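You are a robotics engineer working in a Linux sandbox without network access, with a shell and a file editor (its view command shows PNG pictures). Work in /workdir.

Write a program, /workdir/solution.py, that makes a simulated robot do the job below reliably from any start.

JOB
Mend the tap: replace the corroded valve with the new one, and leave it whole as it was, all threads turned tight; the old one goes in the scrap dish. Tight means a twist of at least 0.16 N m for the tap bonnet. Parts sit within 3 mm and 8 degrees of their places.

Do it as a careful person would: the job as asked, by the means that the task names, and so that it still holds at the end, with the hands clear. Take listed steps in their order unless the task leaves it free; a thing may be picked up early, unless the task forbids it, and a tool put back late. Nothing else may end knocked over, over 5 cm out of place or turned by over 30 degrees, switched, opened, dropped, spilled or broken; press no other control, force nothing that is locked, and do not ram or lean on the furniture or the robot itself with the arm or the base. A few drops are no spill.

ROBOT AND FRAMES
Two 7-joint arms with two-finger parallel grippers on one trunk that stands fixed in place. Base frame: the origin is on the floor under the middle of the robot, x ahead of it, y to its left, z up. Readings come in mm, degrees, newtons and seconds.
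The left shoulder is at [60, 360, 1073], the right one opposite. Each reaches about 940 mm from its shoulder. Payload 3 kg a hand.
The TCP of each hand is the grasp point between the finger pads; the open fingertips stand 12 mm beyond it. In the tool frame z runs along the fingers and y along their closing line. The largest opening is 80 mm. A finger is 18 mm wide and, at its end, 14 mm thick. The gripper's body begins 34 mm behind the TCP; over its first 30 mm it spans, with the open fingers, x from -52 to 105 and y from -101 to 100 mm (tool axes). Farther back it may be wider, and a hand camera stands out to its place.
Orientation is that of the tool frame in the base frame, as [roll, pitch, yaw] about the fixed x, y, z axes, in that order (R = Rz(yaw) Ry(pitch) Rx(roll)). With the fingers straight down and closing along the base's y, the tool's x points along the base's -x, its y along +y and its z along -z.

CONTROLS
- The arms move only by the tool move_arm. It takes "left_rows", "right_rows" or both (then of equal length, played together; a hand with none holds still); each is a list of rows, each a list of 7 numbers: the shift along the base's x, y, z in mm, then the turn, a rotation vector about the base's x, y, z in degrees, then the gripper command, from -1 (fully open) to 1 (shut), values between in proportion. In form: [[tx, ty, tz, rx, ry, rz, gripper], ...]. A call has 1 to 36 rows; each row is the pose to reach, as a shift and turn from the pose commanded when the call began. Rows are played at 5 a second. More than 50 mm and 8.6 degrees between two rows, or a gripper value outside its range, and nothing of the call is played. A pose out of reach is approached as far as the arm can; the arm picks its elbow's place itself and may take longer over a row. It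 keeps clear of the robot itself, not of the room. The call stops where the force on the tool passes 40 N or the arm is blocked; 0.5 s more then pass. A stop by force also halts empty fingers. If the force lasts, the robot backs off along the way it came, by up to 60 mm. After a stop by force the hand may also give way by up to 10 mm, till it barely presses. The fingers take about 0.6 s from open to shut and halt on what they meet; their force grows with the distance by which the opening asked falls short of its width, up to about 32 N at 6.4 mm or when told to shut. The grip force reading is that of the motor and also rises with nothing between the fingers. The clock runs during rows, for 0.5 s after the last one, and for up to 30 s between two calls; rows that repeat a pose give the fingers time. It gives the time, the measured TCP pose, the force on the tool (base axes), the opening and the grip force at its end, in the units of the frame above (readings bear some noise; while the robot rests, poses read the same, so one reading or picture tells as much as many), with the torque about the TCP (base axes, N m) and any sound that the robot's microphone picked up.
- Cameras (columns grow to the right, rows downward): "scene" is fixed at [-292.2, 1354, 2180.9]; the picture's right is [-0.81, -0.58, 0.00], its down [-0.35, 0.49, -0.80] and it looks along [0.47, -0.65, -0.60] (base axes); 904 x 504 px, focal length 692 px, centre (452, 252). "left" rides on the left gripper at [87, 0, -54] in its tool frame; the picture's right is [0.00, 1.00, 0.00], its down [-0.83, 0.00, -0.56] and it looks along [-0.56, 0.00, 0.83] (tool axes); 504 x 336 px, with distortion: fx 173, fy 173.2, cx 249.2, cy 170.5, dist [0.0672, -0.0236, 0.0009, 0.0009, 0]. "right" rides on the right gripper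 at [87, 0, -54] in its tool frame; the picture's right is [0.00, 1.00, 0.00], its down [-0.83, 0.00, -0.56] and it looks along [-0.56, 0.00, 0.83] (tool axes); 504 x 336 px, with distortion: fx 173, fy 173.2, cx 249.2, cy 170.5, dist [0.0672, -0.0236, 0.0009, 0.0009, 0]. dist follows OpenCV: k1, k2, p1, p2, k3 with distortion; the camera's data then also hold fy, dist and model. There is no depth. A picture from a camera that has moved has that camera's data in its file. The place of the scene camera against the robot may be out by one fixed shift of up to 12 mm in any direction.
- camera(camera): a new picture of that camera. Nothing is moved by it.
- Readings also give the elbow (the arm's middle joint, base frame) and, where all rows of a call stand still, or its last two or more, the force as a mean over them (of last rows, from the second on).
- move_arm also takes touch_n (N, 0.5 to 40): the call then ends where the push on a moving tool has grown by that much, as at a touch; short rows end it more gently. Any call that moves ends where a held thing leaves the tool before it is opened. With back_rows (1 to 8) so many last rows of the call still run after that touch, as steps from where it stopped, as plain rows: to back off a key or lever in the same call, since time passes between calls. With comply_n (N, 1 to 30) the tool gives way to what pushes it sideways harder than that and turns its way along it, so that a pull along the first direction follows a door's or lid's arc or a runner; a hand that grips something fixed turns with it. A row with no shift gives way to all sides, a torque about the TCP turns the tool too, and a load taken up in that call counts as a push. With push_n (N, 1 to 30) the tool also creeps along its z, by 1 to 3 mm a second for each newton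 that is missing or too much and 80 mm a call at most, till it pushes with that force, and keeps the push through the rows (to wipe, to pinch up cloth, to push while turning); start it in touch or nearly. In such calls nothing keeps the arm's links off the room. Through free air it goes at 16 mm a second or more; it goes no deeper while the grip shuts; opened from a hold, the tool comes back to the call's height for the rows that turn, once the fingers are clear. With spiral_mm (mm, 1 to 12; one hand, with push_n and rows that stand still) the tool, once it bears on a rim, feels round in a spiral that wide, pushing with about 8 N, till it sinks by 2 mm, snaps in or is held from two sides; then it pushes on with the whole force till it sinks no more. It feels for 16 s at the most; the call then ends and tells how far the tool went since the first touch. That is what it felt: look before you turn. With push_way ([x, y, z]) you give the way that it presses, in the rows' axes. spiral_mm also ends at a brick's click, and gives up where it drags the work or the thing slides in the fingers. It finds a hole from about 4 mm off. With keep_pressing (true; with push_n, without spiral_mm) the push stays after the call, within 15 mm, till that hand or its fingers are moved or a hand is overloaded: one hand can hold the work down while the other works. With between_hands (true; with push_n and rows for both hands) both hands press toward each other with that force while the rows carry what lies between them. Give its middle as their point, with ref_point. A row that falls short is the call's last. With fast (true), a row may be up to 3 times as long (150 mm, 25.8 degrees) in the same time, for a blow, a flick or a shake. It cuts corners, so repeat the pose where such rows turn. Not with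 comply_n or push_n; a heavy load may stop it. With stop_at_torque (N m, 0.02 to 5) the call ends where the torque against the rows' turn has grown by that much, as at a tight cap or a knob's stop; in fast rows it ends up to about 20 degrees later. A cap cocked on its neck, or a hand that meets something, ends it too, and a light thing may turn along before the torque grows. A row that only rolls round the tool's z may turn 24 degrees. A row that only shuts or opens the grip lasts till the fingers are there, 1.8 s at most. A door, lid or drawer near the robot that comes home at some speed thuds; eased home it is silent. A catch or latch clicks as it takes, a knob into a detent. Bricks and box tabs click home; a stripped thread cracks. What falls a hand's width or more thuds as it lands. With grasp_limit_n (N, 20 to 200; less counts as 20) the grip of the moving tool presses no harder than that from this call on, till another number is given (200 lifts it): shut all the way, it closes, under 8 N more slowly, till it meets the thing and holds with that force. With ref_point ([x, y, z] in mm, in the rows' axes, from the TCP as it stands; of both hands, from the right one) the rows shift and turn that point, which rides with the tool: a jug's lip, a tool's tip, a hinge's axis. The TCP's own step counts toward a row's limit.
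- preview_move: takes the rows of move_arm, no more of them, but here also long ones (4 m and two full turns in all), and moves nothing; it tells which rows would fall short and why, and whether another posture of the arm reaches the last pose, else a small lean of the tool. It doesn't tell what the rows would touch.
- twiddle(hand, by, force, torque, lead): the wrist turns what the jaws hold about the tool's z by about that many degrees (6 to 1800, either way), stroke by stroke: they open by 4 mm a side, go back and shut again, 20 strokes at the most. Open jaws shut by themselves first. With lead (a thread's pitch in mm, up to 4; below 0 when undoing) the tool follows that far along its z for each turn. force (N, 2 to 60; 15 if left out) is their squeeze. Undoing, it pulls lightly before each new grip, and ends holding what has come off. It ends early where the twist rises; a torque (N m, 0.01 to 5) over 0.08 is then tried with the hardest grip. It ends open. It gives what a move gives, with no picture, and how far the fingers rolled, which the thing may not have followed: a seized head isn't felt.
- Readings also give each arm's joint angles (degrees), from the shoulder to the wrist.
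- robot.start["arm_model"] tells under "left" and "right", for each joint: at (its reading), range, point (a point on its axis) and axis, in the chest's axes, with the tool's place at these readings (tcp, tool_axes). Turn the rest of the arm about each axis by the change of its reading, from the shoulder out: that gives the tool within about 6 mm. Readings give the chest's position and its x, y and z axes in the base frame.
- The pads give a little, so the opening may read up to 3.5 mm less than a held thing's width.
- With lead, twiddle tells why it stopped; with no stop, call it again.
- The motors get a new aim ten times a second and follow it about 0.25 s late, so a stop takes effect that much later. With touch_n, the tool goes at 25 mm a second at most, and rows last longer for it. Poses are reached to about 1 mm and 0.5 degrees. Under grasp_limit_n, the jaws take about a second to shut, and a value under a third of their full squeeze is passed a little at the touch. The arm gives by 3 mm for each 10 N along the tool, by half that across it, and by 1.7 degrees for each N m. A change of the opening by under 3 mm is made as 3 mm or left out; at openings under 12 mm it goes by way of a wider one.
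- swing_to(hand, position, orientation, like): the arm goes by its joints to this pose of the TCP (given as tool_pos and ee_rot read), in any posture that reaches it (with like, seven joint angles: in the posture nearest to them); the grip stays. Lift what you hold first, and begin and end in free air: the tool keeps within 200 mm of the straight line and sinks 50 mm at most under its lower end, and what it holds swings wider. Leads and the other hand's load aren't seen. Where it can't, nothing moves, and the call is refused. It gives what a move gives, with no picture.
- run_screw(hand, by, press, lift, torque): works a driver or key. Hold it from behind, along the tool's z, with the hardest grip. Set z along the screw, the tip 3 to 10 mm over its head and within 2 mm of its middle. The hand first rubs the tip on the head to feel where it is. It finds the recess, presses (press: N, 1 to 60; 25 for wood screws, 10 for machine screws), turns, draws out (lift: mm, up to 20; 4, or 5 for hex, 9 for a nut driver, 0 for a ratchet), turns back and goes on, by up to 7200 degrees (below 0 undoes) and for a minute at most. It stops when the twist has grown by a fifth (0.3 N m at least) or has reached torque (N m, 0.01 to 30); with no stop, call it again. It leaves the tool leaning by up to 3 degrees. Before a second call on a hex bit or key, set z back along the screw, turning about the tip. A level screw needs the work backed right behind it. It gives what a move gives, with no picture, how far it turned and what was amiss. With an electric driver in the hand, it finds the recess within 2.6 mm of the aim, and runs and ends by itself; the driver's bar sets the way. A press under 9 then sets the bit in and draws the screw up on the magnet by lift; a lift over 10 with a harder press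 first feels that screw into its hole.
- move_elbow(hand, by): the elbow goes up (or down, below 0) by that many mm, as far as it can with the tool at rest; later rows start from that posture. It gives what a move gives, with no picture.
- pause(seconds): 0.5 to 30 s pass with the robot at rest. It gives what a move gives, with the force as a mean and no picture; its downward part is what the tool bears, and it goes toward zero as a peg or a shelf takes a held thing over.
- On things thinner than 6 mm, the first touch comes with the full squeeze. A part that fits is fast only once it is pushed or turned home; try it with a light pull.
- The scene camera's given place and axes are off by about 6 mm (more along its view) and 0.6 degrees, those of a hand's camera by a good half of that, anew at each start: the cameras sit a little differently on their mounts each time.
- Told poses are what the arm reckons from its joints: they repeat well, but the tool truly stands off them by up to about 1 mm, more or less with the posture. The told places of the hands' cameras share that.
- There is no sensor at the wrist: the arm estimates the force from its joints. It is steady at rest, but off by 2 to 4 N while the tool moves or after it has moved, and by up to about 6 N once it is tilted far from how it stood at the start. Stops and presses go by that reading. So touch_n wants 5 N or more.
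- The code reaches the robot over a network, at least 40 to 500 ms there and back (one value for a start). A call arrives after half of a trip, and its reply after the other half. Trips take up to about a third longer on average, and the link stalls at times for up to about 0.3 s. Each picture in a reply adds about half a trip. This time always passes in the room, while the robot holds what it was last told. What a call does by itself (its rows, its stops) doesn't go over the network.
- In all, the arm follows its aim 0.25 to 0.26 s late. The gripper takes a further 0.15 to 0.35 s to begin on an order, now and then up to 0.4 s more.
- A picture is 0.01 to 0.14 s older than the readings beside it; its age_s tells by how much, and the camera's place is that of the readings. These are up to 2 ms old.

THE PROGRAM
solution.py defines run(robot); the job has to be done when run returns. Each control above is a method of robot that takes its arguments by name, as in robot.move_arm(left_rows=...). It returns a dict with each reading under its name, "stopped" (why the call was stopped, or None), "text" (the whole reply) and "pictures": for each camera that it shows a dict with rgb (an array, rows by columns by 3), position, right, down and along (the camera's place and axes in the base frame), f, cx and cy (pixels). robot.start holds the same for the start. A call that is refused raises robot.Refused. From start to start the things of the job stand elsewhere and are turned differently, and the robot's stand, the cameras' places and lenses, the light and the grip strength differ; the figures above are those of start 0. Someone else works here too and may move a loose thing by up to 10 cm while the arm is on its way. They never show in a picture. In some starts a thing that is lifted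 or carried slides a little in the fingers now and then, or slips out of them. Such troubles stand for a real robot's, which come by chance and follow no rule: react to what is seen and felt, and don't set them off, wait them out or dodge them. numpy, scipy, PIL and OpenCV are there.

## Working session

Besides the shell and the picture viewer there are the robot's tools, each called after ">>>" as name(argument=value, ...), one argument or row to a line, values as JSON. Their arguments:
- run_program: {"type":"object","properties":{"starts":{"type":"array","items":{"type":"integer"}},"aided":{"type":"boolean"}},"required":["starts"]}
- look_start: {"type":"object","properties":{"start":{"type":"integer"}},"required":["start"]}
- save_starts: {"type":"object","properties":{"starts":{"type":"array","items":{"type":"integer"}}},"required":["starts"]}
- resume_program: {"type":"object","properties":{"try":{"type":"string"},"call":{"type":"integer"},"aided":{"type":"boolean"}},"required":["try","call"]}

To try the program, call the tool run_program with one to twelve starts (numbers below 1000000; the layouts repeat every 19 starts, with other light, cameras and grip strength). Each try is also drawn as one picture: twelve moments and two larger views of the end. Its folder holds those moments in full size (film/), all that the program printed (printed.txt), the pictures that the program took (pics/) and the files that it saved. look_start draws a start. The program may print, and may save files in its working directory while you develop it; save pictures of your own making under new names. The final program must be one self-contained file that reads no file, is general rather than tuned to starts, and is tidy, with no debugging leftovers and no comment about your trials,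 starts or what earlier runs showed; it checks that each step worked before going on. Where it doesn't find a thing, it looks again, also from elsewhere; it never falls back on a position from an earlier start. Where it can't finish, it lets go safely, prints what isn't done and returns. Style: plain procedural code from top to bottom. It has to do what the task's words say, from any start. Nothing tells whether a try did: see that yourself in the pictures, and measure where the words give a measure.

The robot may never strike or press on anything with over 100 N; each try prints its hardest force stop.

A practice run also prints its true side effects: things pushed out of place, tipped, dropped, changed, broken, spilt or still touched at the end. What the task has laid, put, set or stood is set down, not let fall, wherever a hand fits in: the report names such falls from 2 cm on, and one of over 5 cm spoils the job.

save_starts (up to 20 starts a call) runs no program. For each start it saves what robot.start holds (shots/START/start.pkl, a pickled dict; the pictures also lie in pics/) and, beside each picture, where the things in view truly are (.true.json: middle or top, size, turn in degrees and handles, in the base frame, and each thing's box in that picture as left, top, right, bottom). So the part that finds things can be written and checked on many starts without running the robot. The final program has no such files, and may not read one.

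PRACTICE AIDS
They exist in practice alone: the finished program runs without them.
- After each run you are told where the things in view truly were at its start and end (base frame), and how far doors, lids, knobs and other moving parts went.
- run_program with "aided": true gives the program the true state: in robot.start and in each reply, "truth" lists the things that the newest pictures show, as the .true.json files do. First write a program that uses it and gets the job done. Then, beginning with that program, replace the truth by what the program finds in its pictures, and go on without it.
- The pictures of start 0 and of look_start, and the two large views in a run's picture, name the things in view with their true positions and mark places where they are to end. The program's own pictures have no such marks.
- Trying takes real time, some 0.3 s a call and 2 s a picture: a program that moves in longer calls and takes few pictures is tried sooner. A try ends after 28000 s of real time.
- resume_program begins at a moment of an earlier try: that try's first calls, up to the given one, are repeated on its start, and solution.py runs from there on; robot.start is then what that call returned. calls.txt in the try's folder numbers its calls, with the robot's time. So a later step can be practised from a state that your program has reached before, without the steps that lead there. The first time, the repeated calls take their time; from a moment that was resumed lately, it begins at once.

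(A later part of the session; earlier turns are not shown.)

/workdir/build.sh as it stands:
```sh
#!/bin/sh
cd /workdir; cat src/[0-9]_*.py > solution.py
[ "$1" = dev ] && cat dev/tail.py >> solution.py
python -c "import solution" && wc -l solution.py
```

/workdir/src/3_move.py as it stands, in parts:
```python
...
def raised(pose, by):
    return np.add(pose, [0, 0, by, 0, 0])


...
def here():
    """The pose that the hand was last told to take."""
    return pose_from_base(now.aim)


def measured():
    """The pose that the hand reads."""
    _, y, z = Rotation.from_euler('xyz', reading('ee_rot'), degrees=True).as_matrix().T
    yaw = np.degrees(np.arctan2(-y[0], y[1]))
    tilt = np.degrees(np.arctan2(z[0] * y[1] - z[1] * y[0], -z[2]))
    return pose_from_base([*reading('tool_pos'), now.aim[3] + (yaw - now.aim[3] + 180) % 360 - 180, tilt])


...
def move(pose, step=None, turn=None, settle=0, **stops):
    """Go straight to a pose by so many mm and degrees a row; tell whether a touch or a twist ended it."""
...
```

```bash
cd /workdir && cat src/4_job.py; cat dev/tail.py
```

```text
# ---------------------------------------------------------------- finding

def look_over(xy, height, yaw):
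    """Take a view of a spot from about this height and yaw; None if the hand can't get there."""
    options = box((0, 40, 80, 120), (0, 40, 80, 160), (0, -30, 30, -60, 60), (0, 20))
    plans = [[[*xy - back * heading(yaw + aside), height + up, yaw + aside, tilt]] for back, up, aside, tilt in options]
    best, spare = choose(plans, abs(options) @ [0.04, 0.04, 0.08, 0.1], now.gap)
    if spare < 0:
        return None
    travel(plans[best][0], settle=2)
    return top_view(picture())


def notice_moves(view, but):
    """Follow the other things that someone has moved."""
    for thing in THINGS:
        if thing is not but and thing.place is not None:
            quality, place = find(thing, [view])
            if quality > 0.75 and 30 < np.linalg.norm(place[:2] - thing.place[:2]) < 130:
                thing.place[:2] = place[:2]


def locate(thing):
    """Look at a thing where it should be, or else search the table, until views from two sides agree on its place."""
    if not now.held:
        jaws(80)
    fallen = thing.fell_at is not None
    lookouts = [(*thing.fell_at, yaw) for yaw in (0, -90, 60)] if fallen else []
    lookouts += LOOKOUTS
    sides, views, enough = itertools.cycle((15, -55, 60, -20, -100)), [], 0.75 if thing is DISH else 0.55
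    for _ in range(30):
        guess, thing.place = thing.place, None
        if guess is not None:
            view = look_over(guess[:2], 150 if thing is DISH else guess[2] + thing.height / 2 + 75, next(sides))
        elif lookouts:
            x, y, yaw = lookouts.pop(0)
            view = look_over(np.array([x, y]), 190, yaw)
        else:
            break
        quality, place = find(thing, [view], fallen) if view else (0, None)
        if quality < enough:
            views = []
            continue
        thing.place = place
        notice_moves(view, thing)
        if views:
            quality, place = find(thing, [view, views[-1]], fallen)
            if quality > enough:
                thing.place = place
                return place
        if guess is not None:
            views.append(view)
    raise Stuck(f'the {thing.name} is not to be found')


def feel_top(highest, lowest, gap=0):
    """The height at which the fingertips meet what is on the tap, or None if they meet nothing."""
    travel([0, 0, highest + FINGERTIPS + 5, 0, 0])
    jaws(gap)
    touched = lower(lowest + FINGERTIPS)
    top = measured()[2] - FINGERTIPS
    move(raised(here(), 8))
    return top if touched else None


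def over_seat(thing):
    """How far a part stands over its seat on the tap, or None if it isn't there."""
    top = thing.seat + thing.height
    felt = feel_top(top + (12 if thing is BONNET else 22), top - 4, 14 if thing is BUSH else 0)
    return None if felt is None else felt - top


def find_tap():
    """Set the frame to the tap, by pictures and then by a touch on its handle; give the pictures."""
    now.frame, now.mount = np.zeros(4), np.zeros(6)
    move(raised(here(), max(1080 - here()[2], 0)))
    taken, stands = now.robot.start['pictures']['left'], list(STANDS)
    while not spot_tap(taken):
        if not stands:
            raise Stuck('the tap is not to be found')
        move([*stands.pop(0), 1080, 0, -20], settle=2)
        taken = picture()
    pictures = []
    for pose in ([-60, 0, 340, 0, -20], [0, 0, 240, 0, 0], [0, 0, 170, 45, 0], [0, 0, 170, 0, 0], [0, 0, 170, -90, 0]):
        move(pose, settle=3)
        pictures.append(picture())
        count = calibrate(pictures)
    if count < 10:
        raise Stuck('the tap is not seen well enough')
    move([0, 0, 170, -90, 0])
    jaws(0)
    if not lower(TIGHT_TOP):
        raise Stuck('the handle is not felt where it is seen')
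    now.frame[2] += measured()[2] - FINGERTIPS - TIGHT_TOP
    move(raised(here(), 15))
    calibrate(pictures, felt=True)
    return pictures


def survey():
    """Find the tap, the table round it, the dish and the new valve."""
    views = [top_view(taken) for taken in find_tap()]
    map_table(views)
    for thing in (DISH, NEW_VALVE):
        quality, place = max((find(thing, [view]) for view in views), key=lambda fit: fit[0])
        thing.place = place if quality > 0.75 else locate(thing)


# ---------------------------------------------------------------- handling

def opening_for(thing, width):
    return 70 if thing is BONNET else min(width + 22, 80)


def shut_at(pose, opening):
    """Come down to a pose with open jaws and shut them; tell the width of what they hold."""
    jaws(opening)
    if np.linalg.norm((here() - pose)[:3]) > 6:
        travel(raised(pose, 35))
        if lower(pose[2], 4) and measured()[2] > pose[2] + 3:
            raise Mishap('the fingers met something on their way down')
        pose = raised(pose, here()[2] - pose[2])
    move(pose, settle=1)
    return jaws(0) + 0.5


def grip(thing, pose, width):
    if abs(shut_at(pose, opening_for(thing, width)) - width) > 3:
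        raise Mishap(f'the jaws did not close on the {thing.name}')


def centre(thing, first, last):
    """Grip a standing part from two sides in turn, which brings it onto the hand's axis."""
    grip(thing, first, 52 if thing is BONNET else thing.width)
    grip(thing, last, thing.width)


def let_go(thing):
    jaws(opening_for(thing, reading('finger_gap')))
    move(raised(here(), 30))


def pose_over(spot, ground, yaw, tilt):
    """The pose at which the held thing rests on a spot."""
    points = now.load @ attitude([0, 0, 0, yaw, tilt]).as_matrix().T
    return [*spot - points[:, :2].mean(0), ground - points[:, 2].min(), yaw, tilt]


def set_down(pose):
    """Carry the held thing to a pose, lower it until it rests, and let go."""
    thing = now.held
    travel(raised(pose, 30))
    middle = attitude(pose).apply(now.load.mean(0))[:2] + pose[:2]
    if not lower(pose[2] - 12) or measured()[2] > pose[2] + 13:
        raise Mishap(f'the {thing.name} did not come to rest where it should')
    thing.place, thing.fell_at = np.array([*middle, thing.height / 2, pose[3] + 90, 0]), None
    let_go(thing)


def put_aside(yaw):
    """Set the held thing on a free spot of the table, with the hand at about this yaw."""
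    thing, spot, yaws = now.held, free_spot(now.held), np.arange(-180, 91, 15)
    plans = [[pose_over(spot, 0, other, now.level)] for other in yaws]
    best, spare = choose(plans, abs(yaws - yaw) / 15, opening_for(thing, thing.width))
    if spare < -20:
        raise Stuck(f'the {thing.name} cannot be set down')
    set_down(plans[best][0])


def grasps(thing):
    """The ways to take a thing as it lies: height along its axis, width, yaw, and the change of tilt that rights it."""
    yaw, pitch = thing.place[3:]
    if pitch < 25:
        yaws = (yaw + 90, yaw - 90) if thing is BONNET else range(0, 360, 15)
        return [(thing.hold + up, thing.width, other, 0) for up in (0, 4) for other in yaws]
    if pitch > 155:
        return [(0, thing.width, other, swing) for other in range(0, 360, 30) for swing in (-90, 90)]
    return [(*thing.waist, yaw, pitch), (*thing.waist, yaw + 180, -pitch),
            (thing.height / 2, thing.height, yaw + 90, 0), (thing.height / 2, thing.height, yaw - 90, 0)]


def pick_up(thing):
    """Take a thing from where there is most room for the hand, if it can be so as to stand it up."""
    axis = spin(*thing.place[3:]).apply([0, 0, 1])
    ground = max(corners_of(thing, thing.place)[:, 2].min(), 0)
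    limits = -41 - thing.waist[0] / 3, 28 + thing.waist[0] / 3
    plans, widths, swings, costs = [], [], [], []
    for (along, width, yaw, swing), tilt in itertools.product(grasps(thing), (0, 10, -10, 20, -20, 33, -33, -45)):
        x, y, z = thing.place[:3] + axis * (along - thing.height / 2)
        tips = FINGERTIPS * np.cos(np.radians(tilt)) + 9 * abs(np.sin(np.radians(tilt)))
        yaw = (yaw + 225) % 360 - 225
        done = np.clip(tilt + swing, *limits) - tilt
        rights = swing and abs(swing - done) < 25 and thing is not OLD_VALVE
        plans.append([[x, y, max(z, ground + tips + 1), yaw, tilt]])
        widths.append(width)
        swings.append(done if rights else 0)
        costs.append((abs(swing - done) / 5 if rights else 9 + abs(tilt) / 10) + abs(yaw + 20) / 60
                     + 4 * (width == thing.height) + 2 * (along > thing.hold))
    best, spare = choose(plans, np.array(costs), [opening_for(thing, width) for width in widths], [thing])
    if spare < -25:
        raise Stuck(f'the hand cannot get at the {thing.name}')
    grip(thing, plans[best][0], widths[best])
    hold(thing, thing.place, swings[best])


def take_from_tap(thing, yaw):
    """Take hold of a part if it is felt on the tap; tell whether it was."""
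    rise = over_seat(thing) if thing.place is None else None
    if rise is not None:
        grip(thing, [0, 0, thing.seat + thing.hold + rise, yaw, 0], thing.width)
        hold(thing, [0, 0, thing.seat + thing.height / 2 + rise, yaw + 90, 0])
    now.stack = thing.under
    return rise is not None


def fetch(thing):
    """Take a part off the table, upright and on the hand's axis; move it first if it lies badly for that."""
    for aside in (thing.yaw, -70, 60, -140) * 2:
        if now.held:
            put_aside(aside)
        place = locate(thing)
        lasts = place[3] + np.arange(-450, 360, 180) if thing is BONNET else np.arange(-180, 91, 15)
        options = box(lasts, (-90, 90))
        plans = [[[*place[:2], thing.hold, yaw, 0] for yaw in np.linspace(last + by, last, 7)] for last, by in options]
        costs = abs(options[:, 0] - thing.yaw) / 30 + abs(options.sum(1) + 45) / 90
        best, spare = choose(plans, costs, opening_for(thing, thing.width), [thing])
        if spare > 5 and place[4] < 25 and place[2] < thing.height / 2 + 3:
            if thing is BUSH and 15 < shut_at(raised(plans[best][0], 5), 46) < 20:
                place[4] = 180
            else:
                centre(thing, plans[best][0], plans[best][-1])
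                return hold(thing, place)
        pick_up(thing)
    raise Stuck(f'the {thing.name} cannot be taken straight')


def put_in(thing):
    """Lower the held part onto the tap, feeling round where it catches, and let go."""
    travel([0, 0, thing.under + thing.hold + 14, thing.yaw, 0])
    for offset in [np.zeros(2)] + [1.2 * heading(thing.yaw + way) for way in (0, 180, 60, 240, 120, 300)]:
        move([*offset, *here()[2:]], settle=3)
        lower(thing.seat + thing.hold - 4, 2)
        if measured()[2] - thing.hold < thing.caught:
            return let_go(thing)
        move(raised(here(), 4))
    raise Mishap(f'the {thing.name} did not go in')


# ---------------------------------------------------------------- the job

def unscrew_bonnet():
    """Turn the bonnet by whole turns until it gives to a light pull."""
    height = TIGHT_TOP - BONNET.height + BONNET.hold
    grip(BONNET, [0, 0, height, -90, 0], BONNET.width)

    # The jaws draw the hand onto the middle of the handle, which tells where the tap's axis is.
    x = measured()[0]
    move([0, 0, height, 0, 0], settle=3)
    now.frame[:3] = to_base([x, measured()[1], 0])
    move([0, 0, height, 45, 0])
    height += PITCH * 135 / 360
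    for _ in range(7):
        for _ in range(2):
            grip(BONNET, [0, 0, height, -135, 0], BONNET.width)
            move([0, 0, height, 45, 0])
            height = min(height + PITCH / 2, BONNET.seat + BONNET.hold)
        before = measured()[2]
        if not move(raised(here(), 6), 2, touch_n=12) and measured()[2] > before + 4.5:
            now.stack = BONNET.under
            return hold(BONNET, [0, 0, here()[2] - BONNET.hold + BONNET.height / 2, 135, 0])
        move([0, 0, height, 45, 0])
    raise Stuck('the bonnet does not come off')


def clear_away(thing, yaw):
    """Stand a part of the tap on the table."""
    if not now.held and not take_from_tap(thing, yaw):
        locate(thing)
        pick_up(thing)
    put_aside(thing.yaw)


def scrap_old_valve():
    """Set the corroded valve in the dish, and see that it is there."""
    locate(DISH)
    if not now.held and not take_from_tap(OLD_VALVE, 0):
        if in_dish(locate(OLD_VALVE)):
            return
        pick_up(OLD_VALVE)
    options = box((0, -20, 20), (0, -12, 12), range(-90, 31, 15), (0, 10, 20, 30))
    plans = [[pose_over(DISH.place[:2] + spin(DISH.place[3]).apply([x, y, 0])[:2], 4, yaw, now.level + lean)]
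             for x, y, yaw, lean in options]
    best, spare = choose(plans, abs(options - [0, 0, -20, 0]) @ [0.1, 0.15, 0.02, 0.2], 30, [DISH])
    if spare < -25:
        raise Stuck('the scrap dish is out of reach')
    set_down(plans[best][0])
    locate(DISH)
    if not in_dish(locate(OLD_VALVE)):
        raise Mishap('the corroded valve is not in the dish')


def fit(thing):
    """Put a part from the table onto the tap, and see that it is down on its seat."""
    rise = None if now.held or thing.place is not None else over_seat(thing)
    if rise is None:
        fetch(thing)
        put_in(thing)
        rise = over_seat(thing)
    for slack in (1.2, 2.5, 2.5):
        if rise is None:
            thing.fell_at = np.zeros(2)
            raise Mishap(f'the {thing.name} is not on the tap')
        if rise < slack:
            now.stack = max(now.stack, thing.seat + thing.height)
            return
        height = thing.seat + thing.hold + rise
        centre(thing, [0, 0, height, -90 - thing.yaw, 0], [0, 0, height, thing.yaw, 0])
        let_go(thing)
        rise = over_seat(thing)
    take_from_tap(thing, thing.yaw)
    raise Mishap(f'the {thing.name} does not go down to its seat')


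def screw_down_bonnet():
    """Turn the bonnet until it is tight twice at the same angle, and check that it is down."""
    thread = (BONNET.seat + BONNET.height - TIGHT_TOP) / PITCH * 360
    yaw, turned = BONNET.yaw, 0
    for _ in range(18):
        height = BONNET.seat + BONNET.hold - PITCH * min(turned + 90, thread) / 360
        grip(BONNET, [0, 0, height, yaw, 0], BONNET.width)
        brisk = np.clip(thread - 50 - turned, 0, yaw + 135)
        met = (move([0, 0, height, yaw - brisk, 0], stop_at_torque=TWIST)
               or move([0, 0, height, -135, 0], turn=2.5, stop_at_torque=TWIST))
        stroke, turned = yaw - here()[3], turned + yaw - here()[3]
        yaw = here()[3] + 180 * (here()[3] < -120)
        if met and stroke < 4:
            let_go(BONNET)
            top = feel_top(now.stack, TIGHT_TOP - 4)
            if top is not None and top < TIGHT_TOP + 1.5:
                return
    raise Stuck('the bonnet does not come tight')


def attempt(step, *arguments):
    """Do a step; after a mishap, draw back and do it again from how things then are."""
    for tries in range(TRIES):
        try:
            if tries:
                draw_back(30)
            return step(*arguments)
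        except Mishap as mishap:
            print(f'Mishap: {mishap}.')
    raise Stuck('too many mishaps')


def draw_back(by):
    if not now.held:
        jaws(min(reading('finger_gap') + 22, 80))
    move(raised(here(), by))


def use_hand(hand):
    now.hand, now.gap, now.aim = hand, 80, np.zeros(5)
    start_from_reading()


def park_right_hand():
    use_hand('right')
    move(raised(here(), max(1100 - here()[2], 0)))
    move([380, -480, 1150, 0, 0])
    use_hand('left')


def run(robot):
    now.robot, now.reply, now.held, now.wood = robot, robot.start, None, None
    now.frame, now.mount, now.stack = np.zeros(4), np.zeros(6), TIGHT_TOP
    now.floor = np.zeros((len(MAP_X), len(MAP_Y)), bool)
    for thing in THINGS:
        thing.place = thing.fell_at = None
    steps = [('make room for the left arm', park_right_hand),
             ('find the tap, the dish and the new valve', survey),
             ('unscrew the bonnet', unscrew_bonnet),
             ('take off the bonnet', clear_away, BONNET, 45),
             ('take out the guide bush', clear_away, BUSH, 0),
             ('put the corroded valve in the dish', scrap_old_valve),
             ('put in the new valve', fit, NEW_VALVE),
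             ('put back the guide bush', fit, BUSH),
             ('put on the bonnet', fit, BONNET),
             ('screw the bonnet tight', screw_down_bonnet)]
    try:
        while steps:
            attempt(*steps[0][1:])
            steps.pop(0)
        print('The tap is mended.')
    except (Stuck, robot.Refused) as trouble:
        print(f'Stopped: {trouble}. Not done: {"; ".join(step[0] for step in steps)}.')
    with contextlib.suppress(Stuck, robot.Refused):
        if now.held:
            put_aside(now.held.yaw)
    with contextlib.suppress(Stuck, robot.Refused):
        if now.held:
            lower(0)
            let_go(now.held)
        draw_back(100)


# ================================================================ development only
import sys as _sys, pickle as _pickle, traceback as _tb, time as _time
_LOG, _TRACE, _DEPTH = [], [], [0]
def _s(v):
    if isinstance(v, SimpleNamespace): return getattr(v, 'name', 'view')
    if isinstance(v, (float, np.floating)): return '%.2f' % v
    if isinstance(v, np.ndarray): return '[' + ' '.join('%.1f' % x for x in v.ravel()[:10]) + ']' if v.size <= 40 else 'arr'
    if isinstance(v, (list, tuple)): return '(' + ' '.join(map(_s, v)) + ')' if len(v) < 8 else 'list%d' % len(v)
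    if isinstance(v, dict): return 'dict'
    return getattr(v, '__name__', str(v))
def _t(text): _TRACE.append('%6.1f %s%s' % (now.reply['time'] if hasattr(now, 'reply') else 0, ' ' * _DEPTH[0], text))
def _wrap(name):
    f = globals()[name]
    def g(*a, **k):
        if name == 'find' and _sys._getframe(1).f_code.co_name == 'notice_moves': return f(*a, **k)
        quiet = name in _QUIET
        if not quiet: _t('> %s %s' % (name, ' '.join(map(_s, a))))
        _DEPTH[0] += 1
        t0 = _time.process_time()
        try:
            r = f(*a, **k)
        except Exception as e:
            _DEPTH[0] -= 1; _t('! %s %r' % (name, e)); raise
        _DEPTH[0] -= 1
        if quiet or r is not None: _t('< %s %s = %s (%.1fs)' % (name, ' '.join(map(_s, a)) if quiet else '', _s(r), _time.process_time() - t0))
        return r
    g.__name__ = name
    globals()[name] = g
_QUIET = ('find', 'choose', 'spot_tap', 'free_spot')
_SKIP = ('opening_for', 'pose_over', 'grasps', 'notice_moves')
_FIRST = free_spot.__code__.co_firstlineno
for _n, _f in list(globals().items()):
    if getattr(_f, '__code__', None) and not _n.startswith('_') and _n != 'run' and _n not in _SKIP and _f.__code__.co_filename == _s.__code__.co_filename and (_n in _QUIET or _f.__code__.co_firstlineno > _FIRST):
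        _wrap(_n)
class _Proxy:
    def __init__(self, robot):
        self._r, self.start, self.Refused, self._n = robot, robot.start, robot.Refused, 0
    def __getattr__(self, name):
        def call(**k):
            r = getattr(self._r, name)(**k)
            self._n += 1
            if name == 'camera':
                state = {a: (dict(b) if isinstance(b, dict) else np.copy(b) if isinstance(b, np.ndarray) else b) for a, b in vars(now).items() if a in ('frame', 'mount', 'wood', 'neutral', 'stack', 'gap')}
                state['places'] = {t.name: None if t.place is None else t.place.copy() for t in THINGS}
                _LOG.append(('cam', dict(r, pose=now.reply, state=state, call=self._n)))
                tr = ['%s %s y%d t%d' % (t['name'], _s(from_base(t['centre'])), t['yaw'] - now.frame[3], t['tilt']) for t in r.get('truth') or [] if t['name'] in ('new valve', 'corroded valve', 'guide bush', 'tap bonnet', 'scrap dish') and 'centre' in t]
                _t('#%d CAM%d %s' % (self._n, sum(t == 'cam' for t, _ in _LOG) - 1, '; '.join(tr)))
            elif name != 'preview_move':
                _LOG.append((name, r))
                old, now.reply = now.reply, r
                extra = [l for l in r['text'].split('\n') if l.strip() and not l.startswith(('left_', 'right_', 'chest', 'time', 'left joints', 'right joints'))]
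                rows = k.get(now.hand + '_rows')
                m = measured()
                err = _s(np.array(reading('tool_pos')) - now.aim[:3] - rows[-1][:3]) if rows and not r['stopped'] else ''
                _t('#%d %s e%s g%.1f F%s T%.2f %s %s' % (self._n, _s(m), err, reading('finger_gap'), _s(np.array(reading('wrist_force'))), reading('torque')[2], (r['stopped'] or '')[:60], ' | '.join(extra)[:int(1e3)]))
            elif 'fall short' in r['text']:
                _t('#%d preview %s' % (self._n, r['text'][:150].replace('\n', ' ')))
            return r
        return call
_run = run
def run(robot):
    _LOG.append(('start', robot.start))
    try:
        _run(_Proxy(robot))
    except Exception:
        print(_tb.format_exc()[-900:])
    finally:
        _LOG.append(('maps', {a: getattr(now, a, None) for a in ('wall', 'table', 'floor', 'inland')}))
        _LOG[-1][1]['inland'] = None if _LOG[-1][1]['inland'] is None else _LOG[-1][1]['inland'].astype(np.float16)
        _pickle.dump(_LOG, open('log.pkl', 'wb'))
        open('trace.txt', 'w').write('\n'.join(_TRACE) + '\n')
```

```bash
cd /workdir && ./build.sh dev && cat dev/sm.py dev/tr.sh && ls
```

```text
1081 solution.py
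import sys,re,glob
for f in sorted(glob.glob(f'/workdir/runs/{sys.argv[1]}_*/trace.txt')):
    out=[]; stack=[]; cur=None
    for l in open(f):
        m=re.match(r' *([\d.]+) ( *)([>#<!])(.*)',l)
        if not m: continue
        t,d,k,r=float(m[1]),len(m[2]),m[3],m[4].strip()
        if k=='>':
            stack=stack[:d]+[r]; n=r.split()[0]
            if n in('set_down','put_in'): out.append(' %s:%s'%(n[:3],r.split()[1][:3]))
        elif k=='#' and 'stopped in row' in r and d and len(stack)>=d:
            n=stack[d-1].split()[0]; z=float(r.split('[')[1].split()[2])
            if n in('set_down','put_in'): out.append(' %.1f'%z)
            if 'screw' in n: out.append(' TQ yaw %s T%s'%(r.split('[')[1].split()[3],re.search(r' T(-?[\d.]+)',r)[1]))
            if 'left the tool' in r: out.append(' SLIP@%.0f'%t)
        elif k=='<' and r.startswith('feel_top'): out.append(' top%s'%r.split('=')[1].split()[0][:5])
        elif k=='!' and (not out or not out[-1].startswith(' !')): out.append(' !%.0f'%t)
    print(f.split('/')[-2][9:],''.join(out))
#!/bin/sh
# tr.sh run from to : trace between two times
awk -v a=$2 -v b=$3 '$1>=a && $1<=b' /workdir/runs/$1/trace.txt | grep -v -E "< (choose|look_over)|> look_over" | sed -E 's/ +/ /g; s/stopped in row ([0-9]+) \(left hand\): the force on the tool changed.*/TOUCH/; s/ e\[[^]]*\]//; s/ T-?[0-9.]+//' | cut -c1-${4:-170}
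build.sh
dev
pics
runs
shots
solution.py
src
start0
```

>>> run_program(
  starts=[102,109,111,3],
  aided=true,
)

```text
start 102: the program ran to its end; ended at 213 s after 124 calls; force stops 0; side effects: none; picture: runs/021_start102/film.png
truly, at the start (base frame, mm): new valve middle [535.0, 99.0, 762.0], turned -25.0 degrees; tap bonnet middle [680.0, 140.0, 842.0], turned -90.0 degrees; scrap top [647.0, -111.0, 744.0], turned -171.0 degrees; scrap dish middle [647.0, -111.0, 751.0], turned -171.0 degrees; tap leaflet middle [863.0, 10.0, 873.0], turned -91.0 degrees
truly, at the end (base frame, mm): new valve middle [535.0, 99.0, 762.0], turned -25.0 degrees; tap bonnet middle [680.0, 140.0, 848.0], turned 45.0 degrees; scrap top [647.0, -111.0, 744.0], turned -171.0 degrees; tap leaflet middle [863.0, 10.0, 873.0], turned -91.0 degrees; scrap dish middle [647.0, -111.0, 751.0], turned -171.0 degrees; siphon leaflet middle [871.0, 490.0, 873.0], turned 90.0 degrees
Stopped: the bonnet does not come off. Not done: unscrew the bonnet; take off the bonnet; take out the guide bush; put the corroded valve in the dish; put in the new valve; put back the guide bush; put on the bonnet; screw the bonnet tight.

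start 109: the program ran to its end; ended at 528 s after 318 calls; force stops 0; side effects: none; picture: runs/021_start109/film.png
truly, at the start (base frame, mm): new valve middle [537.0, -85.0, 762.0], turned 64.0 degrees; tap bonnet middle [680.0, 90.0, 842.0], turned -90.0 degrees; scrap top [686.0, -96.0, 744.0], turned 148.0 degrees; scrap dish middle [686.0, -96.0, 751.0], turned 148.0 degrees; tap leaflet middle [881.0, -48.0, 873.0], turned -89.0 degrees
truly, at the end (base frame, mm): new valve middle [680.0, 90.0, 820.0], turned 64.0 degrees; guide bush middle [680.0, 90.0, 820.0], turned -92.0 degrees; tap bonnet middle [680.0, 90.0, 842.0], turned -91.0 degrees; corroded valve middle [682.0, -107.0, 766.0], turned -90.0 degrees; scrap top [686.0, -96.0, 744.0], turned 148.0 degrees; tap leaflet middle [881.0, -48.0, 873.0], turned -89.0 degrees; scrap dish middle [686.0, -96.0, 751.0], turned 148.0 degrees; siphon leaflet middle [871.0, 440.0, 873.0], turned 90.0 degrees
The tap is mended.

start 111: the program ran to its end; ended at 582 s after 378 calls; force stops 0; side effects: none; picture: runs/021_start111/film.png
truly, at the start (base frame, mm): new valve middle [644.0, 26.0, 762.0], turned 169.0 degrees; tap bonnet middle [730.0, 90.0, 842.0], turned -90.0 degrees; scrap top [600.0, -75.0, 744.0], turned 96.0 degrees; scrap dish middle [600.0, -75.0, 751.0], turned 96.0 degrees; tap leaflet middle [911.0, -92.0, 873.0], turned -91.0 degrees
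truly, at the end (base frame, mm): new valve middle [730.0, 90.0, 820.0], turned 95.0 degrees; guide bush middle [730.0, 90.0, 820.0], turned -89.0 degrees; tap bonnet middle [730.0, 90.0, 842.0], turned -91.0 degrees; corroded valve middle [600.0, -75.0, 766.0], turned -105.0 degrees; scrap top [600.0, -75.0, 744.0], turned 96.0 degrees; tap leaflet middle [911.0, -92.0, 873.0], turned -91.0 degrees; scrap dish middle [600.0, -75.0, 751.0], turned 96.0 degrees; siphon leaflet middle [921.0, 440.0, 873.0], turned 90.0 degrees; square iron post middle [1120.0, 15.0, 813.0], turned 90.0 degrees
The tap is mended.

start 3: the program ran to its end; ended at 552 s after 358 calls; force stops 0; side effects: none; picture: runs/021_start3/film.png
truly, at the start (base frame, mm): new valve middle [451.0, 114.0, 762.0], turned 153.0 degrees; tap bonnet middle [380.0, 90.0, 842.0], turned -90.0 degrees; scrap top [410.0, -180.0, 744.0], turned -90.0 degrees; tap leaflet middle [587.0, -23.0, 873.0], turned -87.0 degrees; siphon leaflet middle [571.0, 440.0, 873.0], turned 90.0 degrees; siphon flask middle [770.0, -160.0, 823.0], turned -90.0 degrees; scrap dish middle [410.0, -180.0, 751.0], turned -90.0 degrees; parts holder middle [770.0, -78.0, 768.0], turned 90.0 degrees; siphon foot middle [770.0, 190.0, 768.0], turned 90.0 degrees; ring arm middle [760.0, 424.0, 746.0], turned 90.0 degrees
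truly, at the end (base frame, mm): new valve middle [380.0, 90.0, 820.0], turned 93.0 degrees; guide bush middle [380.0, 90.0, 820.0], turned -88.0 degrees; tap bonnet middle [380.0, 90.0, 842.0], turned -91.0 degrees; corroded valve middle [392.0, -193.0, 766.0], turned -105.0 degrees; scrap top [410.0, -180.0, 744.0], turned -90.0 degrees; tap leaflet middle [587.0, -23.0, 873.0], turned -87.0 degrees; scrap dish middle [410.0, -180.0, 751.0], turned -90.0 degrees; siphon leaflet middle [571.0, 440.0, 873.0], turned 90.0 degrees
The tap is mended.
```

```bash
cd /workdir && dev/tr.sh 021_start102 40 220 200 | cut -c1-150 | head -150
```

```text
 41.6 #25 [0.4 0.3 128.9 45.0 0.3] g69.7 F[0.1 0.4 0.8] 
 46.6 #26 [-0.2 -0.5 127.0 -119.6 0.0] g69.7 F[0.7 -3.0 -0.8] 
 47.8 #27 [-0.4 -0.8 126.8 -135.0 0.0] g69.7 F[0.1 -1.2 0.1] 
 49.5 #28 [-0.3 -0.3 128.5 -135.1 0.0] g11.9 F[-0.9 -0.6 1.7] 
 49.5 < shut_at = 12.40 (0.0s)
 51.9 #29 [0.9 0.5 129.4 27.4 0.1] g11.9 F[4.1 1.2 2.8] 
 52.8 #30 [0.8 0.6 129.5 45.3 0.1] g11.9 F[0.9 1.2 3.2] 
 52.8 > grip bonnet (0 0 128.31 -135 0) 12
 52.8 > shut_at (0 0 128.31 -135 0) 70
 54.8 #31 [0.8 0.7 129.4 45.6 0.1] g69.9 F[1.3 -0.7 -0.9] 
 59.7 #32 [-0.2 -1.1 128.1 -119.5 -0.2] g69.9 F[0.7 -2.5 -0.8] 
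 60.9 #33 [0.1 -0.2 128.0 -134.9 0.2] g69.9 F[3.4 -0.3 1.0] 
 62.5 #34 [0.1 0.1 129.2 -134.9 0.2] g11.9 F[1.6 0.9 2.7] 
 62.5 < shut_at = 12.40 (0.0s)
 65.0 #35 [0.2 0.0 130.2 27.3 0.3] g11.9 F[0.9 2.2 3.0] 
 65.8 #36 [0.2 0.1 130.3 45.3 0.3] g11.9 F[0.8 2.8 2.1] 
 67.0 #37 [0.2 0.1 130.3 45.1 0.3] g11.9 F[5.6 0.8 -8.8] 
 67.9 #38 [0.2 0.1 130.3 45.0 0.3] g11.9 F[2.3 3.0 0.3] 
 67.9 > grip bonnet (0 0 129.06 -135 0) 12
 67.9 > shut_at (0 0 129.06 -135 0) 70
 69.5 #39 [-0.4 -0.2 128.9 45.1 0.2] g70.2 F[0.8 -0.3 1.2] 
 72.0 #40 [-0.1 -0.7 128.5 -117.4 -0.2] g70.2 F[0.6 -0.1 -1.5] 
 73.0 #41 [-0.2 -0.2 128.8 -135.2 0.0] g70.2 F[0.1 -0.8 0.1] 
 74.9 #42 [-0.2 -0.1 130.2 -135.1 0.0] g11.9 F[0.2 0.2 2.3] 
 74.9 < shut_at = 12.40 (0.0s)
 77.3 #43 [0.3 0.3 130.9 27.3 0.1] g11.9 F[0.1 1.1 3.5] 
 78.1 #44 [0.3 0.4 131.0 45.5 0.1] g11.9 F[1.1 1.9 3.1] 
 78.1 > grip bonnet (0 0 129.81 -135 0) 12
 78.1 > shut_at (0 0 129.81 -135 0) 70
 80.0 #45 [0.2 0.5 130.9 45.6 0.1] g70.2 F[1.7 -0.5 -0.9] 
 84.8 #46 [-0.3 -0.2 129.4 -119.5 -0.1] g70.2 F[1.1 -1.5 -1.9] 
 86.1 #47 [-0.3 -0.3 129.8 -134.8 -0.1] g70.2 F[2.7 1.4 -0.2] 
 87.5 #48 [-0.3 -0.5 130.7 -135.1 -0.1] g11.9 F[2.6 1.9 -0.1] 
 87.5 < shut_at = 12.40 (0.0s)
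 90.0 #49 [0.6 0.5 131.7 27.3 0.1] g11.9 F[0.7 1.5 4.9] 
 90.8 #50 [0.5 0.6 131.8 45.3 0.1] g11.9 F[1.2 0.4 6.1] 
 92.0 #51 [0.5 0.6 131.8 45.2 0.1] g11.9 F[6.3 -1.4 -5.3] 
 92.9 #52 [0.5 0.6 131.8 45.1 0.1] g11.9 F[3.0 0.3 3.9] 
 92.9 > grip bonnet (0 0 130.56 -135 0) 12
 92.9 > shut_at (0 0 130.56 -135 0) 70
 94.5 #53 [-0.0 -0.3 130.1 44.8 -0.0] g69.9 F[1.7 -1.6 0.7] 
 97.0 #54 [-0.1 -1.1 130.6 -117.8 -0.0] g69.9 F[1.0 0.8 -0.4] 
 98.0 #55 [-0.1 -0.6 130.6 -135.0 -0.1] g69.9 F[0.6 -0.5 -0.4] 
 99.6 #56 [-0.5 -0.5 131.3 -134.9 -0.1] g11.9 F[0.0 0.1 2.1] 
 99.6 < shut_at = 12.40 (0.0s)
 102.1 #57 [0.8 0.4 132.5 27.3 0.1] g11.9 F[3.7 -0.1 5.0] 
 102.9 #58 [0.7 0.5 132.6 45.4 0.1] g11.9 F[0.5 0.5 4.6] 
 102.9 > grip bonnet (0 0 131.31 -135 0) 12
 102.9 > shut_at (0 0 131.31 -135 0) 70
 105.0 #59 [0.6 0.5 132.4 45.3 0.1] g70.5 F[1.9 -1.0 0.1] 
 109.8 #60 [-0.3 -1.0 131.7 -119.7 0.2] g70.5 F[-0.8 -1.0 -1.7] 
 111.1 #61 [0.3 -0.3 130.8 -135.1 0.1] g70.5 F[0.8 1.2 -0.4] 
 112.7 #62 [0.2 -0.3 132.2 -135.0 0.1] g11.9 F[1.2 1.0 1.5] 
 112.7 < shut_at = 12.40 (0.0s)
 115.1 #63 [0.2 0.2 133.2 27.4 0.2] g11.9 F[0.2 0.6 3.9] 
 116.0 #64 [0.2 0.2 133.3 45.1 0.3] g11.9 F[0.8 2.1 4.3] 
 117.2 #65 [0.2 0.2 133.4 45.0 0.3] g11.9 F[5.7 0.7 -7.2] 
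 118.1 #66 [0.2 0.2 133.4 44.9 0.3] g11.9 F[2.5 2.4 2.0] 
 118.1 > grip bonnet (0 0 132.06 -135 0) 12
 118.1 > shut_at (0 0 132.06 -135 0) 70
 119.7 #67 [-0.3 -0.3 131.7 45.1 0.2] g69.9 F[0.5 -0.1 1.0] 
 122.1 #68 [0.0 -0.2 132.1 -117.4 -0.2] g69.9 F[1.0 1.3 0.1] 
 123.2 #69 [-0.4 -0.5 131.9 -134.9 -0.1] g69.9 F[-0.4 -0.2 -0.3] 
 124.6 #70 [-0.4 -0.6 133.1 -135.2 -0.1] g11.9 F[0.5 -1.1 2.7] 
 124.6 < shut_at = 12.40 (0.0s)
 127.0 #71 [0.7 0.4 133.8 27.2 0.0] g11.9 F[3.4 1.2 5.4] 
 127.9 #72 [0.6 0.6 133.9 45.1 0.0] g11.9 F[2.2 1.7 3.5] 
 127.9 > grip bonnet (0 0 132.81 -135 0) 12
 127.9 > shut_at (0 0 132.81 -135 0) 70
 129.9 #73 [0.4 0.6 133.6 45.0 0.0] g69.7 F[1.9 -1.0 -0.9] 
 134.8 #74 [-0.2 -0.2 132.4 -119.4 0.1] g69.7 F[0.9 0.4 -0.6] 
 136.0 #75 [-0.3 -0.3 132.8 -135.2 0.0] g69.7 F[0.2 -0.4 -0.8] 
 137.9 #76 [-0.1 -0.2 133.9 -135.1 0.0] g11.9 F[0.4 1.3 1.4] 
 137.9 < shut_at = 12.40 (0.0s)
 140.3 #77 [0.3 -0.0 134.2 27.3 0.1] g11.9 F[2.0 -1.4 3.3] 
 141.2 #78 [0.2 0.1 134.3 45.2 0.1] g11.9 F[1.2 0.2 2.5] 
 142.4 #79 [-0.8 -0.5 138.1 45.0 0.1] g11.9 F[0.1 -0.8 -1.1] 
 143.2 #80 [-0.1 -0.4 135.3 45.0 0.0] g11.9 F[-1.2 -0.4 2.9] 
 143.2 > grip bonnet (0 0 133 -135 0) 12
 143.2 > shut_at (0 0 133 -135 0) 70
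 144.9 #81 [-0.0 -0.3 133.1 44.9 -0.1] g70.5 F[-1.9 -0.5 -1.8] 
 147.3 #82 [-0.2 -0.4 133.1 -117.5 -0.3] g70.5 F[-0.2 -0.9 -1.7] 
 148.4 #83 [-0.2 0.2 133.5 -135.0 0.2] g70.5 F[1.2 -0.7 -0.9] 
 150.0 #84 [0.0 0.0 133.8 -134.9 0.2] g11.9 F[1.5 0.4 1.5] 
 150.0 < shut_at = 12.40 (0.0s)
 152.4 #85 [0.2 0.2 134.0 27.1 0.3] g11.9 F[2.7 -0.2 0.9] 
 153.3 #86 [0.1 0.1 134.1 45.0 0.2] g11.9 F[0.7 0.5 3.4] 
 153.3 > grip bonnet (0 0 133 -135 0) 12
 153.3 > shut_at (0 0 133 -135 0) 70
 154.7 #87 [-0.7 0.2 132.5 45.0 0.2] g70.2 F[0.5 0.8 -0.1] 
 157.3 #88 [0.1 0.3 133.3 -117.3 -0.1] g70.2 F[1.9 -0.3 -1.6] 
 158.6 #89 [-0.3 -0.2 133.2 -135.0 -0.1] g70.2 F[1.3 -0.7 -1.8] 
 160.2 #90 [0.1 -0.6 134.1 -134.9 -0.1] g11.9 F[0.7 -0.8 1.0] 
 160.2 < shut_at = 12.40 (0.0s)
 162.6 #91 [0.0 -0.1 134.3 27.4 0.0] g11.9 F[0.8 -0.6 3.0] 
 163.5 #92 [0.0 -0.1 134.3 45.5 0.0] g11.9 F[3.3 -0.3 1.4] 
 164.8 #93 [-0.7 0.2 138.6 45.1 0.0] g11.9 F[1.5 -0.5 -2.1] 
 165.7 #94 [-0.2 0.0 134.1 45.1 -0.1] g11.9 F[0.0 1.9 2.1] 
 165.7 > grip bonnet (0 0 133 -135 0) 12
 165.7 > shut_at (0 0 133 -135 0) 70
 167.3 #95 [-0.5 -0.1 133.1 45.0 0.3] g69.9 F[1.0 0.8 1.1] 
 169.9 #96 [-0.4 -0.1 133.2 -117.4 -0.2] g69.9 F[2.8 -0.6 -1.7] 
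 170.9 #97 [-0.7 -0.3 132.9 -135.3 0.3] g69.9 F[1.7 0.0 0.7] 
 172.5 #98 [-0.3 0.0 134.1 -135.2 0.3] g11.9 F[1.7 1.3 3.8] 
 172.5 < shut_at = 12.40 (0.0s)
 175.0 #99 [-0.1 0.0 134.3 27.1 0.3] g11.9 F[3.2 -0.8 1.8] 
 175.8 #100 [0.0 -0.2 134.4 45.2 0.4] g11.9 F[2.7 0.5 2.1] 
 175.8 > grip bonnet (0 0 133 -135 0) 12
 175.8 > shut_at (0 0 133 -135 0) 70
 177.5 #101 [-0.6 -0.1 132.5 44.9 0.2] g69.7 F[1.5 -0.7 0.7] 
 179.9 #102 [-0.1 0.2 133.0 -117.3 -0.2] g69.7 F[2.7 -1.2 -0.6] 
 180.9 #103 [-0.7 -0.1 133.0 -135.2 0.2] g69.7 F[1.4 -0.6 0.1] 
 182.8 #104 [-0.5 -0.6 134.2 -135.1 0.2] g11.9 F[0.6 -1.7 2.4] 
 182.8 < shut_at = 12.40 (0.0s)
 185.2 #105 [-0.2 0.0 134.3 27.4 0.3] g11.9 F[2.1 0.7 2.1] 
 186.3 #106 [-0.2 -0.1 134.3 45.2 0.3] g11.9 F[3.5 1.7 2.9] 
 187.6 #107 [-0.7 -0.6 137.9 45.1 0.1] g11.9 F[0.3 -2.4 -3.1] 
 188.5 #108 [-0.2 0.2 134.5 45.0 0.2] g11.9 F[-0.1 -0.8 2.3] 
 188.5 > grip bonnet (0 0 133 -135 0) 12
 188.5 > shut_at (0 0 133 -135 0) 70
 190.1 #109 [-0.2 -0.1 132.8 45.0 0.1] g69.9 F[1.4 -0.3 1.1] 
 192.6 #110 [0.3 -0.2 133.4 -117.3 -0.1] g69.9 F[1.8 -1.4 -1.7] 
 193.6 #111 [-0.3 -0.4 132.5 -135.2 -0.2] g69.9 F[1.6 -2.3 -2.5] 
 195.3 #112 [0.1 -0.5 134.0 -135.1 -0.2] g11.9 F[0.4 0.1 0.8] 
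 195.3 < shut_at = 12.40 (0.0s)
 197.7 #113 [0.0 0.0 134.2 27.2 0.0] g11.9 F[1.6 1.3 3.3] 
 198.5 #114 [0.0 0.0 134.2 45.2 -0.0] g11.9 F[2.6 1.1 3.1] 
 198.5 > grip bonnet (0 0 133 -135 0) 12
 198.5 > shut_at (0 0 133 -135 0) 70
 200.0 #115 [-0.4 -0.1 133.0 44.7 -0.1] g69.9 F[-0.4 0.0 -0.2] 
 202.4 #116 [-0.2 -0.5 133.4 -117.5 0.2] g69.9 F[1.2 1.7 -1.4] 
 203.5 #117 [-0.1 -0.4 132.9 -135.0 0.0] g69.9 F[1.5 -0.9 -1.5] 
 205.3 #118 [-0.0 -0.6 133.9 -134.9 0.1] g11.9 F[1.2 -1.1 1.2] 
 205.3 < shut_at = 12.40 (0.0s)
 207.8 #119 [0.0 -0.2 134.1 27.2 0.2] g11.9 F[3.2 -1.7 1.0] 
 208.6 #120 [0.0 -0.1 134.1 45.3 0.2] g11.9 F[-1.3 -1.5 2.9] 
 209.8 #121 [-0.3 0.2 138.2 45.0 0.2] g11.9 F[-1.1 -1.7 0.0] 
 210.7 #122 [0.3 0.2 134.3 45.0 0.2] g11.9 F[-0.6 -1.2 1.2] 
 210.7 ! unscrew_bonnet Stuck('the bonnet does not come off')
 210.7 ! attempt Stuck('the bonnet does not come off')
 210.7 > draw_back 100
 211.9 #123 [-0.2 -0.1 132.8 45.0 0.2] g34.0 F[1.3 -0.3 -2.4] 
 213.1 #124 [0.1 -0.1 233.5 45.0 0.2] g34.0 F[1.9 -0.3 -0.5] 
```

```bash
cd /workdir && grep -n -B3 -A12 "hold\|touch_n=12" runs/021_start109/trace.txt | head -5; awk '/> unscrew_bonnet/,/> clear_away/' runs/021_start109/trace.txt | tail -32 | cut -c1-200
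```

```text
 105.8   > grip bonnet (0 0 131.31 -135 0) 12
 105.8    > shut_at (0 0 131.31 -135 0) 70
 107.3     #60 [0.1 0.4 130.3 44.8 0.2] e[0.1 0.4 -0.3] g69.7 F[0.0 1.1 -0.8] T0.03  
 112.2     #61 [-0.2 0.0 131.5 -119.7 -0.0] e[-0.2 0.0 0.3] g69.7 F[-0.4 0.7 0.5] T0.10  
 113.5     #62 [-0.3 0.1 131.4 -135.2 -0.0] e[-0.3 0.1 0.1] g69.7 F[-0.7 0.0 0.3] T0.08  
 115.1     #63 [0.0 -0.1 131.7 -135.1 -0.0] e[0.0 -0.1 0.4] g12.1 F[0.5 -1.2 0.2] T0.06  
 115.1    < shut_at  = 12.60 (0.0s)
 117.6   #64 [0.1 -0.1 132.6 27.3 0.2] e[0.1 -0.1 1.3] g12.1 F[-1.7 0.5 2.5] T0.01  
 118.5   #65 [0.1 -0.1 132.7 45.1 0.2] e[0.1 -0.1 1.4] g12.1 F[0.2 -0.7 2.5] T-0.01  
 119.8   #66 [0.1 -0.1 132.7 44.9 0.2] e[0.1 -0.1 -4.6] g12.1 F[4.8 -2.9 -9.5] T0.00  
 120.6   #67 [0.1 -0.1 132.7 44.8 0.2] e[0.1 -0.1 0.6] g12.1 F[1.0 -1.1 -0.4] T0.01  
 120.6   > grip bonnet (0 0 132.06 -135 0) 12
 120.6    > shut_at (0 0 132.06 -135 0) 70
 122.1     #68 [0.2 -0.2 132.4 44.8 0.2] e[0.2 -0.2 0.3] g70.0 F[0.7 -0.8 -0.8] T0.01  
 124.6     #69 [-0.8 -0.1 131.4 -117.1 -0.1] e[-0.8 -0.1 -0.7] g70.0 F[-0.5 0.8 0.9] T0.09  
 125.7     #70 [0.0 0.4 132.3 -135.0 -0.1] e[0.0 0.4 0.2] g70.0 F[-1.4 -0.1 -0.2] T0.08  
 127.4     #71 [-0.3 -0.3 132.7 -135.1 -0.1] e[-0.3 -0.3 0.6] g12.1 F[-0.5 -1.1 0.2] T0.01  
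 127.4    < shut_at  = 12.60 (0.0s)
 129.9   #72 [0.5 0.1 133.4 27.3 -0.1] e[0.5 0.1 1.3] g11.9 F[-1.9 -0.7 2.5] T-0.09  
 131.0   #73 [0.5 0.2 133.5 45.4 -0.1] e[0.5 0.2 1.4] g11.9 F[-1.8 0.7 2.7] T-0.08  
 131.0   > grip bonnet (0 0 132.81 -135 0) 12
 131.0    > shut_at (0 0 132.81 -135 0) 70
 132.6     #74 [-0.5 0.0 132.0 44.8 -0.1] e[-0.5 0.0 -0.1] g70.4 F[-1.1 -0.2 0.4] T-0.12  
 137.5     #75 [0.2 0.5 132.8 -119.6 -0.1] e[0.2 0.5 0.1] g70.4 F[-1.2 -0.3 -0.7] T-0.11  
 138.8     #76 [-0.1 0.2 132.7 -135.2 -0.1] e[-0.1 0.2 -0.1] g70.4 F[-0.8 1.0 -0.2] T0.03  
 140.5     #77 [-0.1 0.1 133.1 -135.1 -0.1] e[-0.1 0.1 0.3] g12.1 F[-0.6 0.9 0.5] T0.02  
 140.5    < shut_at  = 12.60 (0.0s)
 143.0   #78 [0.3 0.2 133.3 27.2 -0.1] e[0.3 0.2 0.5] g12.1 F[-0.3 -1.2 2.3] T0.10  
 143.8   #79 [0.3 0.2 133.3 45.1 0.0] e[0.3 0.2 0.5] g12.1 F[0.4 -0.4 2.2] T0.11  
 145.1   #80 [-0.3 0.6 138.8 45.0 -0.1] e[-0.3 0.6 -0.0] g12.1 F[-0.4 0.5 -2.0] T0.11  
 145.1 > attempt clear_away bonnet 45
 145.1  > clear_away bonnet 45
```

```bash
cd /workdir && python - <<'E'
import re
p='src/4_job.py'; s=open(p).read()
s=s.replace("if not move(raised(here(), 6), 2, touch_n=12) and measured()[2] > before + 4.5:","if not move(raised(here(), 8), 2, touch_n=12) and measured()[2] > before + 3:")
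open(p,'w').write(s)
E
cat > dev/ol.sh <<'E'
#!/bin/sh
# outline of a run: only the upper levels of the trace
grep -v -E "^ *[0-9.]+ +#[0-9]+ \[|shut_at|> grip|look_over|< choose|> attempt|> let_go|CAM|> feel_top|< feel_top|> over_seat" /workdir/runs/$1/trace.txt | sed -E 's/ +/ /g' | cut -c1-${2:-130}
E
chmod +x dev/ol.sh; dev/ol.sh 021_start111
```

```text
 0.0 > park_right_hand 
 0.0 > use_hand right
 3.9 > use_hand left
 3.9 > survey 
 3.9 > find_tap 
 3.9 < spot_tap dict = True (0.5s)
 25.5 < find_tap = (dict dict dict dict dict) (2.8s)
 25.5 < find scrap dish (view) = (0.95 [-130.2 -165.4 11.0 96.9 0.0]) (0.0s)
 25.5 < find scrap dish (view) = (0.62 [-127.7 -164.3 11.0 95.8 0.0]) (0.1s)
 25.5 < find scrap dish (view) = (0 None) (0.1s)
 25.5 < find scrap dish (view) = (0.49 [-128.3 -163.5 11.0 95.1 0.0]) (0.1s)
 25.5 < find scrap dish (view) = (0.26 [-122.2 -152.4 11.0 165.8 0.0]) (0.1s)
 25.5 < find new valve (view) = (0.31 [-90.2 -62.7 22.0 0.0 0.0]) (0.0s)
 25.5 < find new valve (view) = (0.86 [-85.5 -63.3 22.0 0.0 0.0]) (0.0s)
 25.5 < find new valve (view) = (0.47 [-87.9 -64.1 22.0 0.0 0.0]) (0.0s)
 25.5 < find new valve (view) = (0.92 [-85.4 -63.3 22.0 0.0 0.0]) (0.0s)
 25.5 < find new valve (view) = (0.91 [-85.4 -62.8 22.0 0.0 0.0]) (0.0s)
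 25.5 > unscrew_bonnet 
 203.0 > clear_away bonnet 45
 203.0 > put_aside -90
 203.0 < free_spot bonnet = [-60.0 140.0] (0.2s)
 203.0 > set_down (-60.00 140.00 57.00 -90 0.00)
 215.4 > clear_away guide bush 0
 215.4 > take_from_tap guide bush 0
 225.2 < over_seat = -0.10 (0.0s)
 232.0 < take_from_tap = True (0.0s)
 232.0 > put_aside 0
 232.0 < free_spot guide bush = [-20.0 320.0] (0.3s)
 232.0 > set_down (-20.00 320.00 21.50 0 0.00)
 243.3 > scrap_old_valve 
 243.3 > locate scrap dish
 250.2 < find scrap dish (view) False = (0.96 [-131.0 -164.6 11.0 96.2 0.0]) (0.1s)
 254.0 < find scrap dish (view) False = (0.96 [-131.6 -164.7 11.0 96.1 0.0]) (0.1s)
 254.0 < find scrap dish (view view) False = (0.96 [-131.0 -164.9 11.0 96.4 0.0]) (0.1s)
 254.0 < locate = [-131.0 -164.9 11.0 96.4 0.0] (0.8s)
 254.0 > take_from_tap corroded valve 0
 263.1 < over_seat = -0.00 (0.0s)
 269.6 < take_from_tap = True (0.0s)
 269.6 > set_down (-131.01 -164.86 41.00 -15.00 0.00)
 279.5 > locate scrap dish
 284.1 < find scrap dish (view) False = (0.96 [-131.0 -164.7 11.0 96.5 0.0]) (0.0s)
 288.0 < find scrap dish (view) False = (0.97 [-131.2 -164.7 11.0 96.0 0.0]) (0.1s)
 288.0 < find scrap dish (view view) False = (0.97 [-130.9 -164.6 11.0 96.3 0.0]) (0.1s)
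 288.0 < locate = [-130.9 -164.6 11.0 96.3 0.0] (0.9s)
 288.0 > locate corroded valve
 292.2 < find corroded valve (view) False = (0.70 [-132.0 -166.4 26.0 0.0 0.0]) (0.0s)
 296.9 < find corroded valve (view) False = (0.73 [-132.0 -163.5 26.0 0.0 0.0]) (0.0s)
 296.9 < find corroded valve (view view) False = (0.70 [-131.1 -165.3 26.0 0.0 0.0]) (0.0s)
 296.9 < locate = [-131.1 -165.3 26.0 0.0 0.0] (0.9s)
 296.9 > fit new valve
 296.9 > fetch new valve
 296.9 > locate new valve
 301.1 < find new valve (view) False = (0.79 [-87.1 -63.3 22.0 0.0 0.0]) (0.0s)
 304.9 < find new valve (view) False = (0.92 [-86.6 -63.1 22.0 0.0 0.0]) (0.0s)
 304.9 < find new valve (view view) False = (0.85 [-86.5 -63.2 22.0 0.0 0.0]) (0.0s)
 304.9 < locate = [-86.5 -63.2 22.0 0.0 0.0] (0.7s)
 304.9 > pick_up new valve
 314.5 > put_aside -70
 314.5 < free_spot new valve = [-140.0 0.0] (0.3s)
 314.5 > set_down (-140.00 0.00 36.00 -75 0.00)
 324.0 > locate new valve
 329.0 < find new valve (view) False = (0.77 [-141.2 -0.4 22.0 0.0 0.0]) (0.0s)
 332.8 < find new valve (view) False = (0.90 [-140.8 -0.1 22.0 0.0 0.0]) (0.0s)
 332.8 < find new valve (view view) False = (0.83 [-140.9 0.0 22.0 0.0 0.0]) (0.0s)
 332.8 < locate = [-140.9 0.0 22.0 0.0 0.0] (0.7s)
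 332.8 > centre new valve (-140.88 0.04 36 -90.00 0) (-140.88 0.04 36 0.00 0)
 345.9 > put_in new valve
 363.2 < over_seat = 0.10 (0.0s)
 363.2 > fit guide bush
 363.2 > fetch guide bush
 363.2 > locate guide bush
 369.0 < find guide bush (view) False = (0.84 [-20.4 320.9 9.5 0.0 0.0]) (0.0s)
 372.8 < find guide bush (view) False = (0.84 [-20.4 320.9 9.5 0.0 0.0]) (0.0s)
 372.8 < find guide bush (view view) False = (0.84 [-20.2 320.8 9.5 0.0 0.0]) (0.0s)
 372.8 < locate = [-20.2 320.8 9.5 0.0 0.0] (0.5s)
 381.7 > centre guide bush (-20.20 320.83 21.50 -90.00 0) (-20.20 320.83 21.50 0.00 0)
 390.0 > put_in guide bush
 409.7 < over_seat = -0.00 (0.0s)
 409.7 > fit bonnet
 409.7 > fetch bonnet
 409.7 > locate bonnet
 415.1 < find bonnet (view) False = (0.89 [-60.8 140.4 32.0 -1.6 0.0]) (0.0s)
 418.8 < find bonnet (view) False = (0.81 [-60.6 140.7 32.0 178.2 0.0]) (0.0s)
 418.8 < find bonnet (view view) False = (0.85 [-60.7 140.3 32.0 178.7 0.0]) (0.1s)
 418.8 < locate = [-60.7 140.3 32.0 178.7 0.0] (0.5s)
 418.8 > centre bonnet (-60.69 140.28 57 -1.35 0) (-60.69 140.28 57 -91.35 0)
 432.5 > put_in bonnet
 451.1 < over_seat = 0.20 (0.0s)
 451.1 > screw_down_bonnet 
 579.7 > draw_back 100
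```

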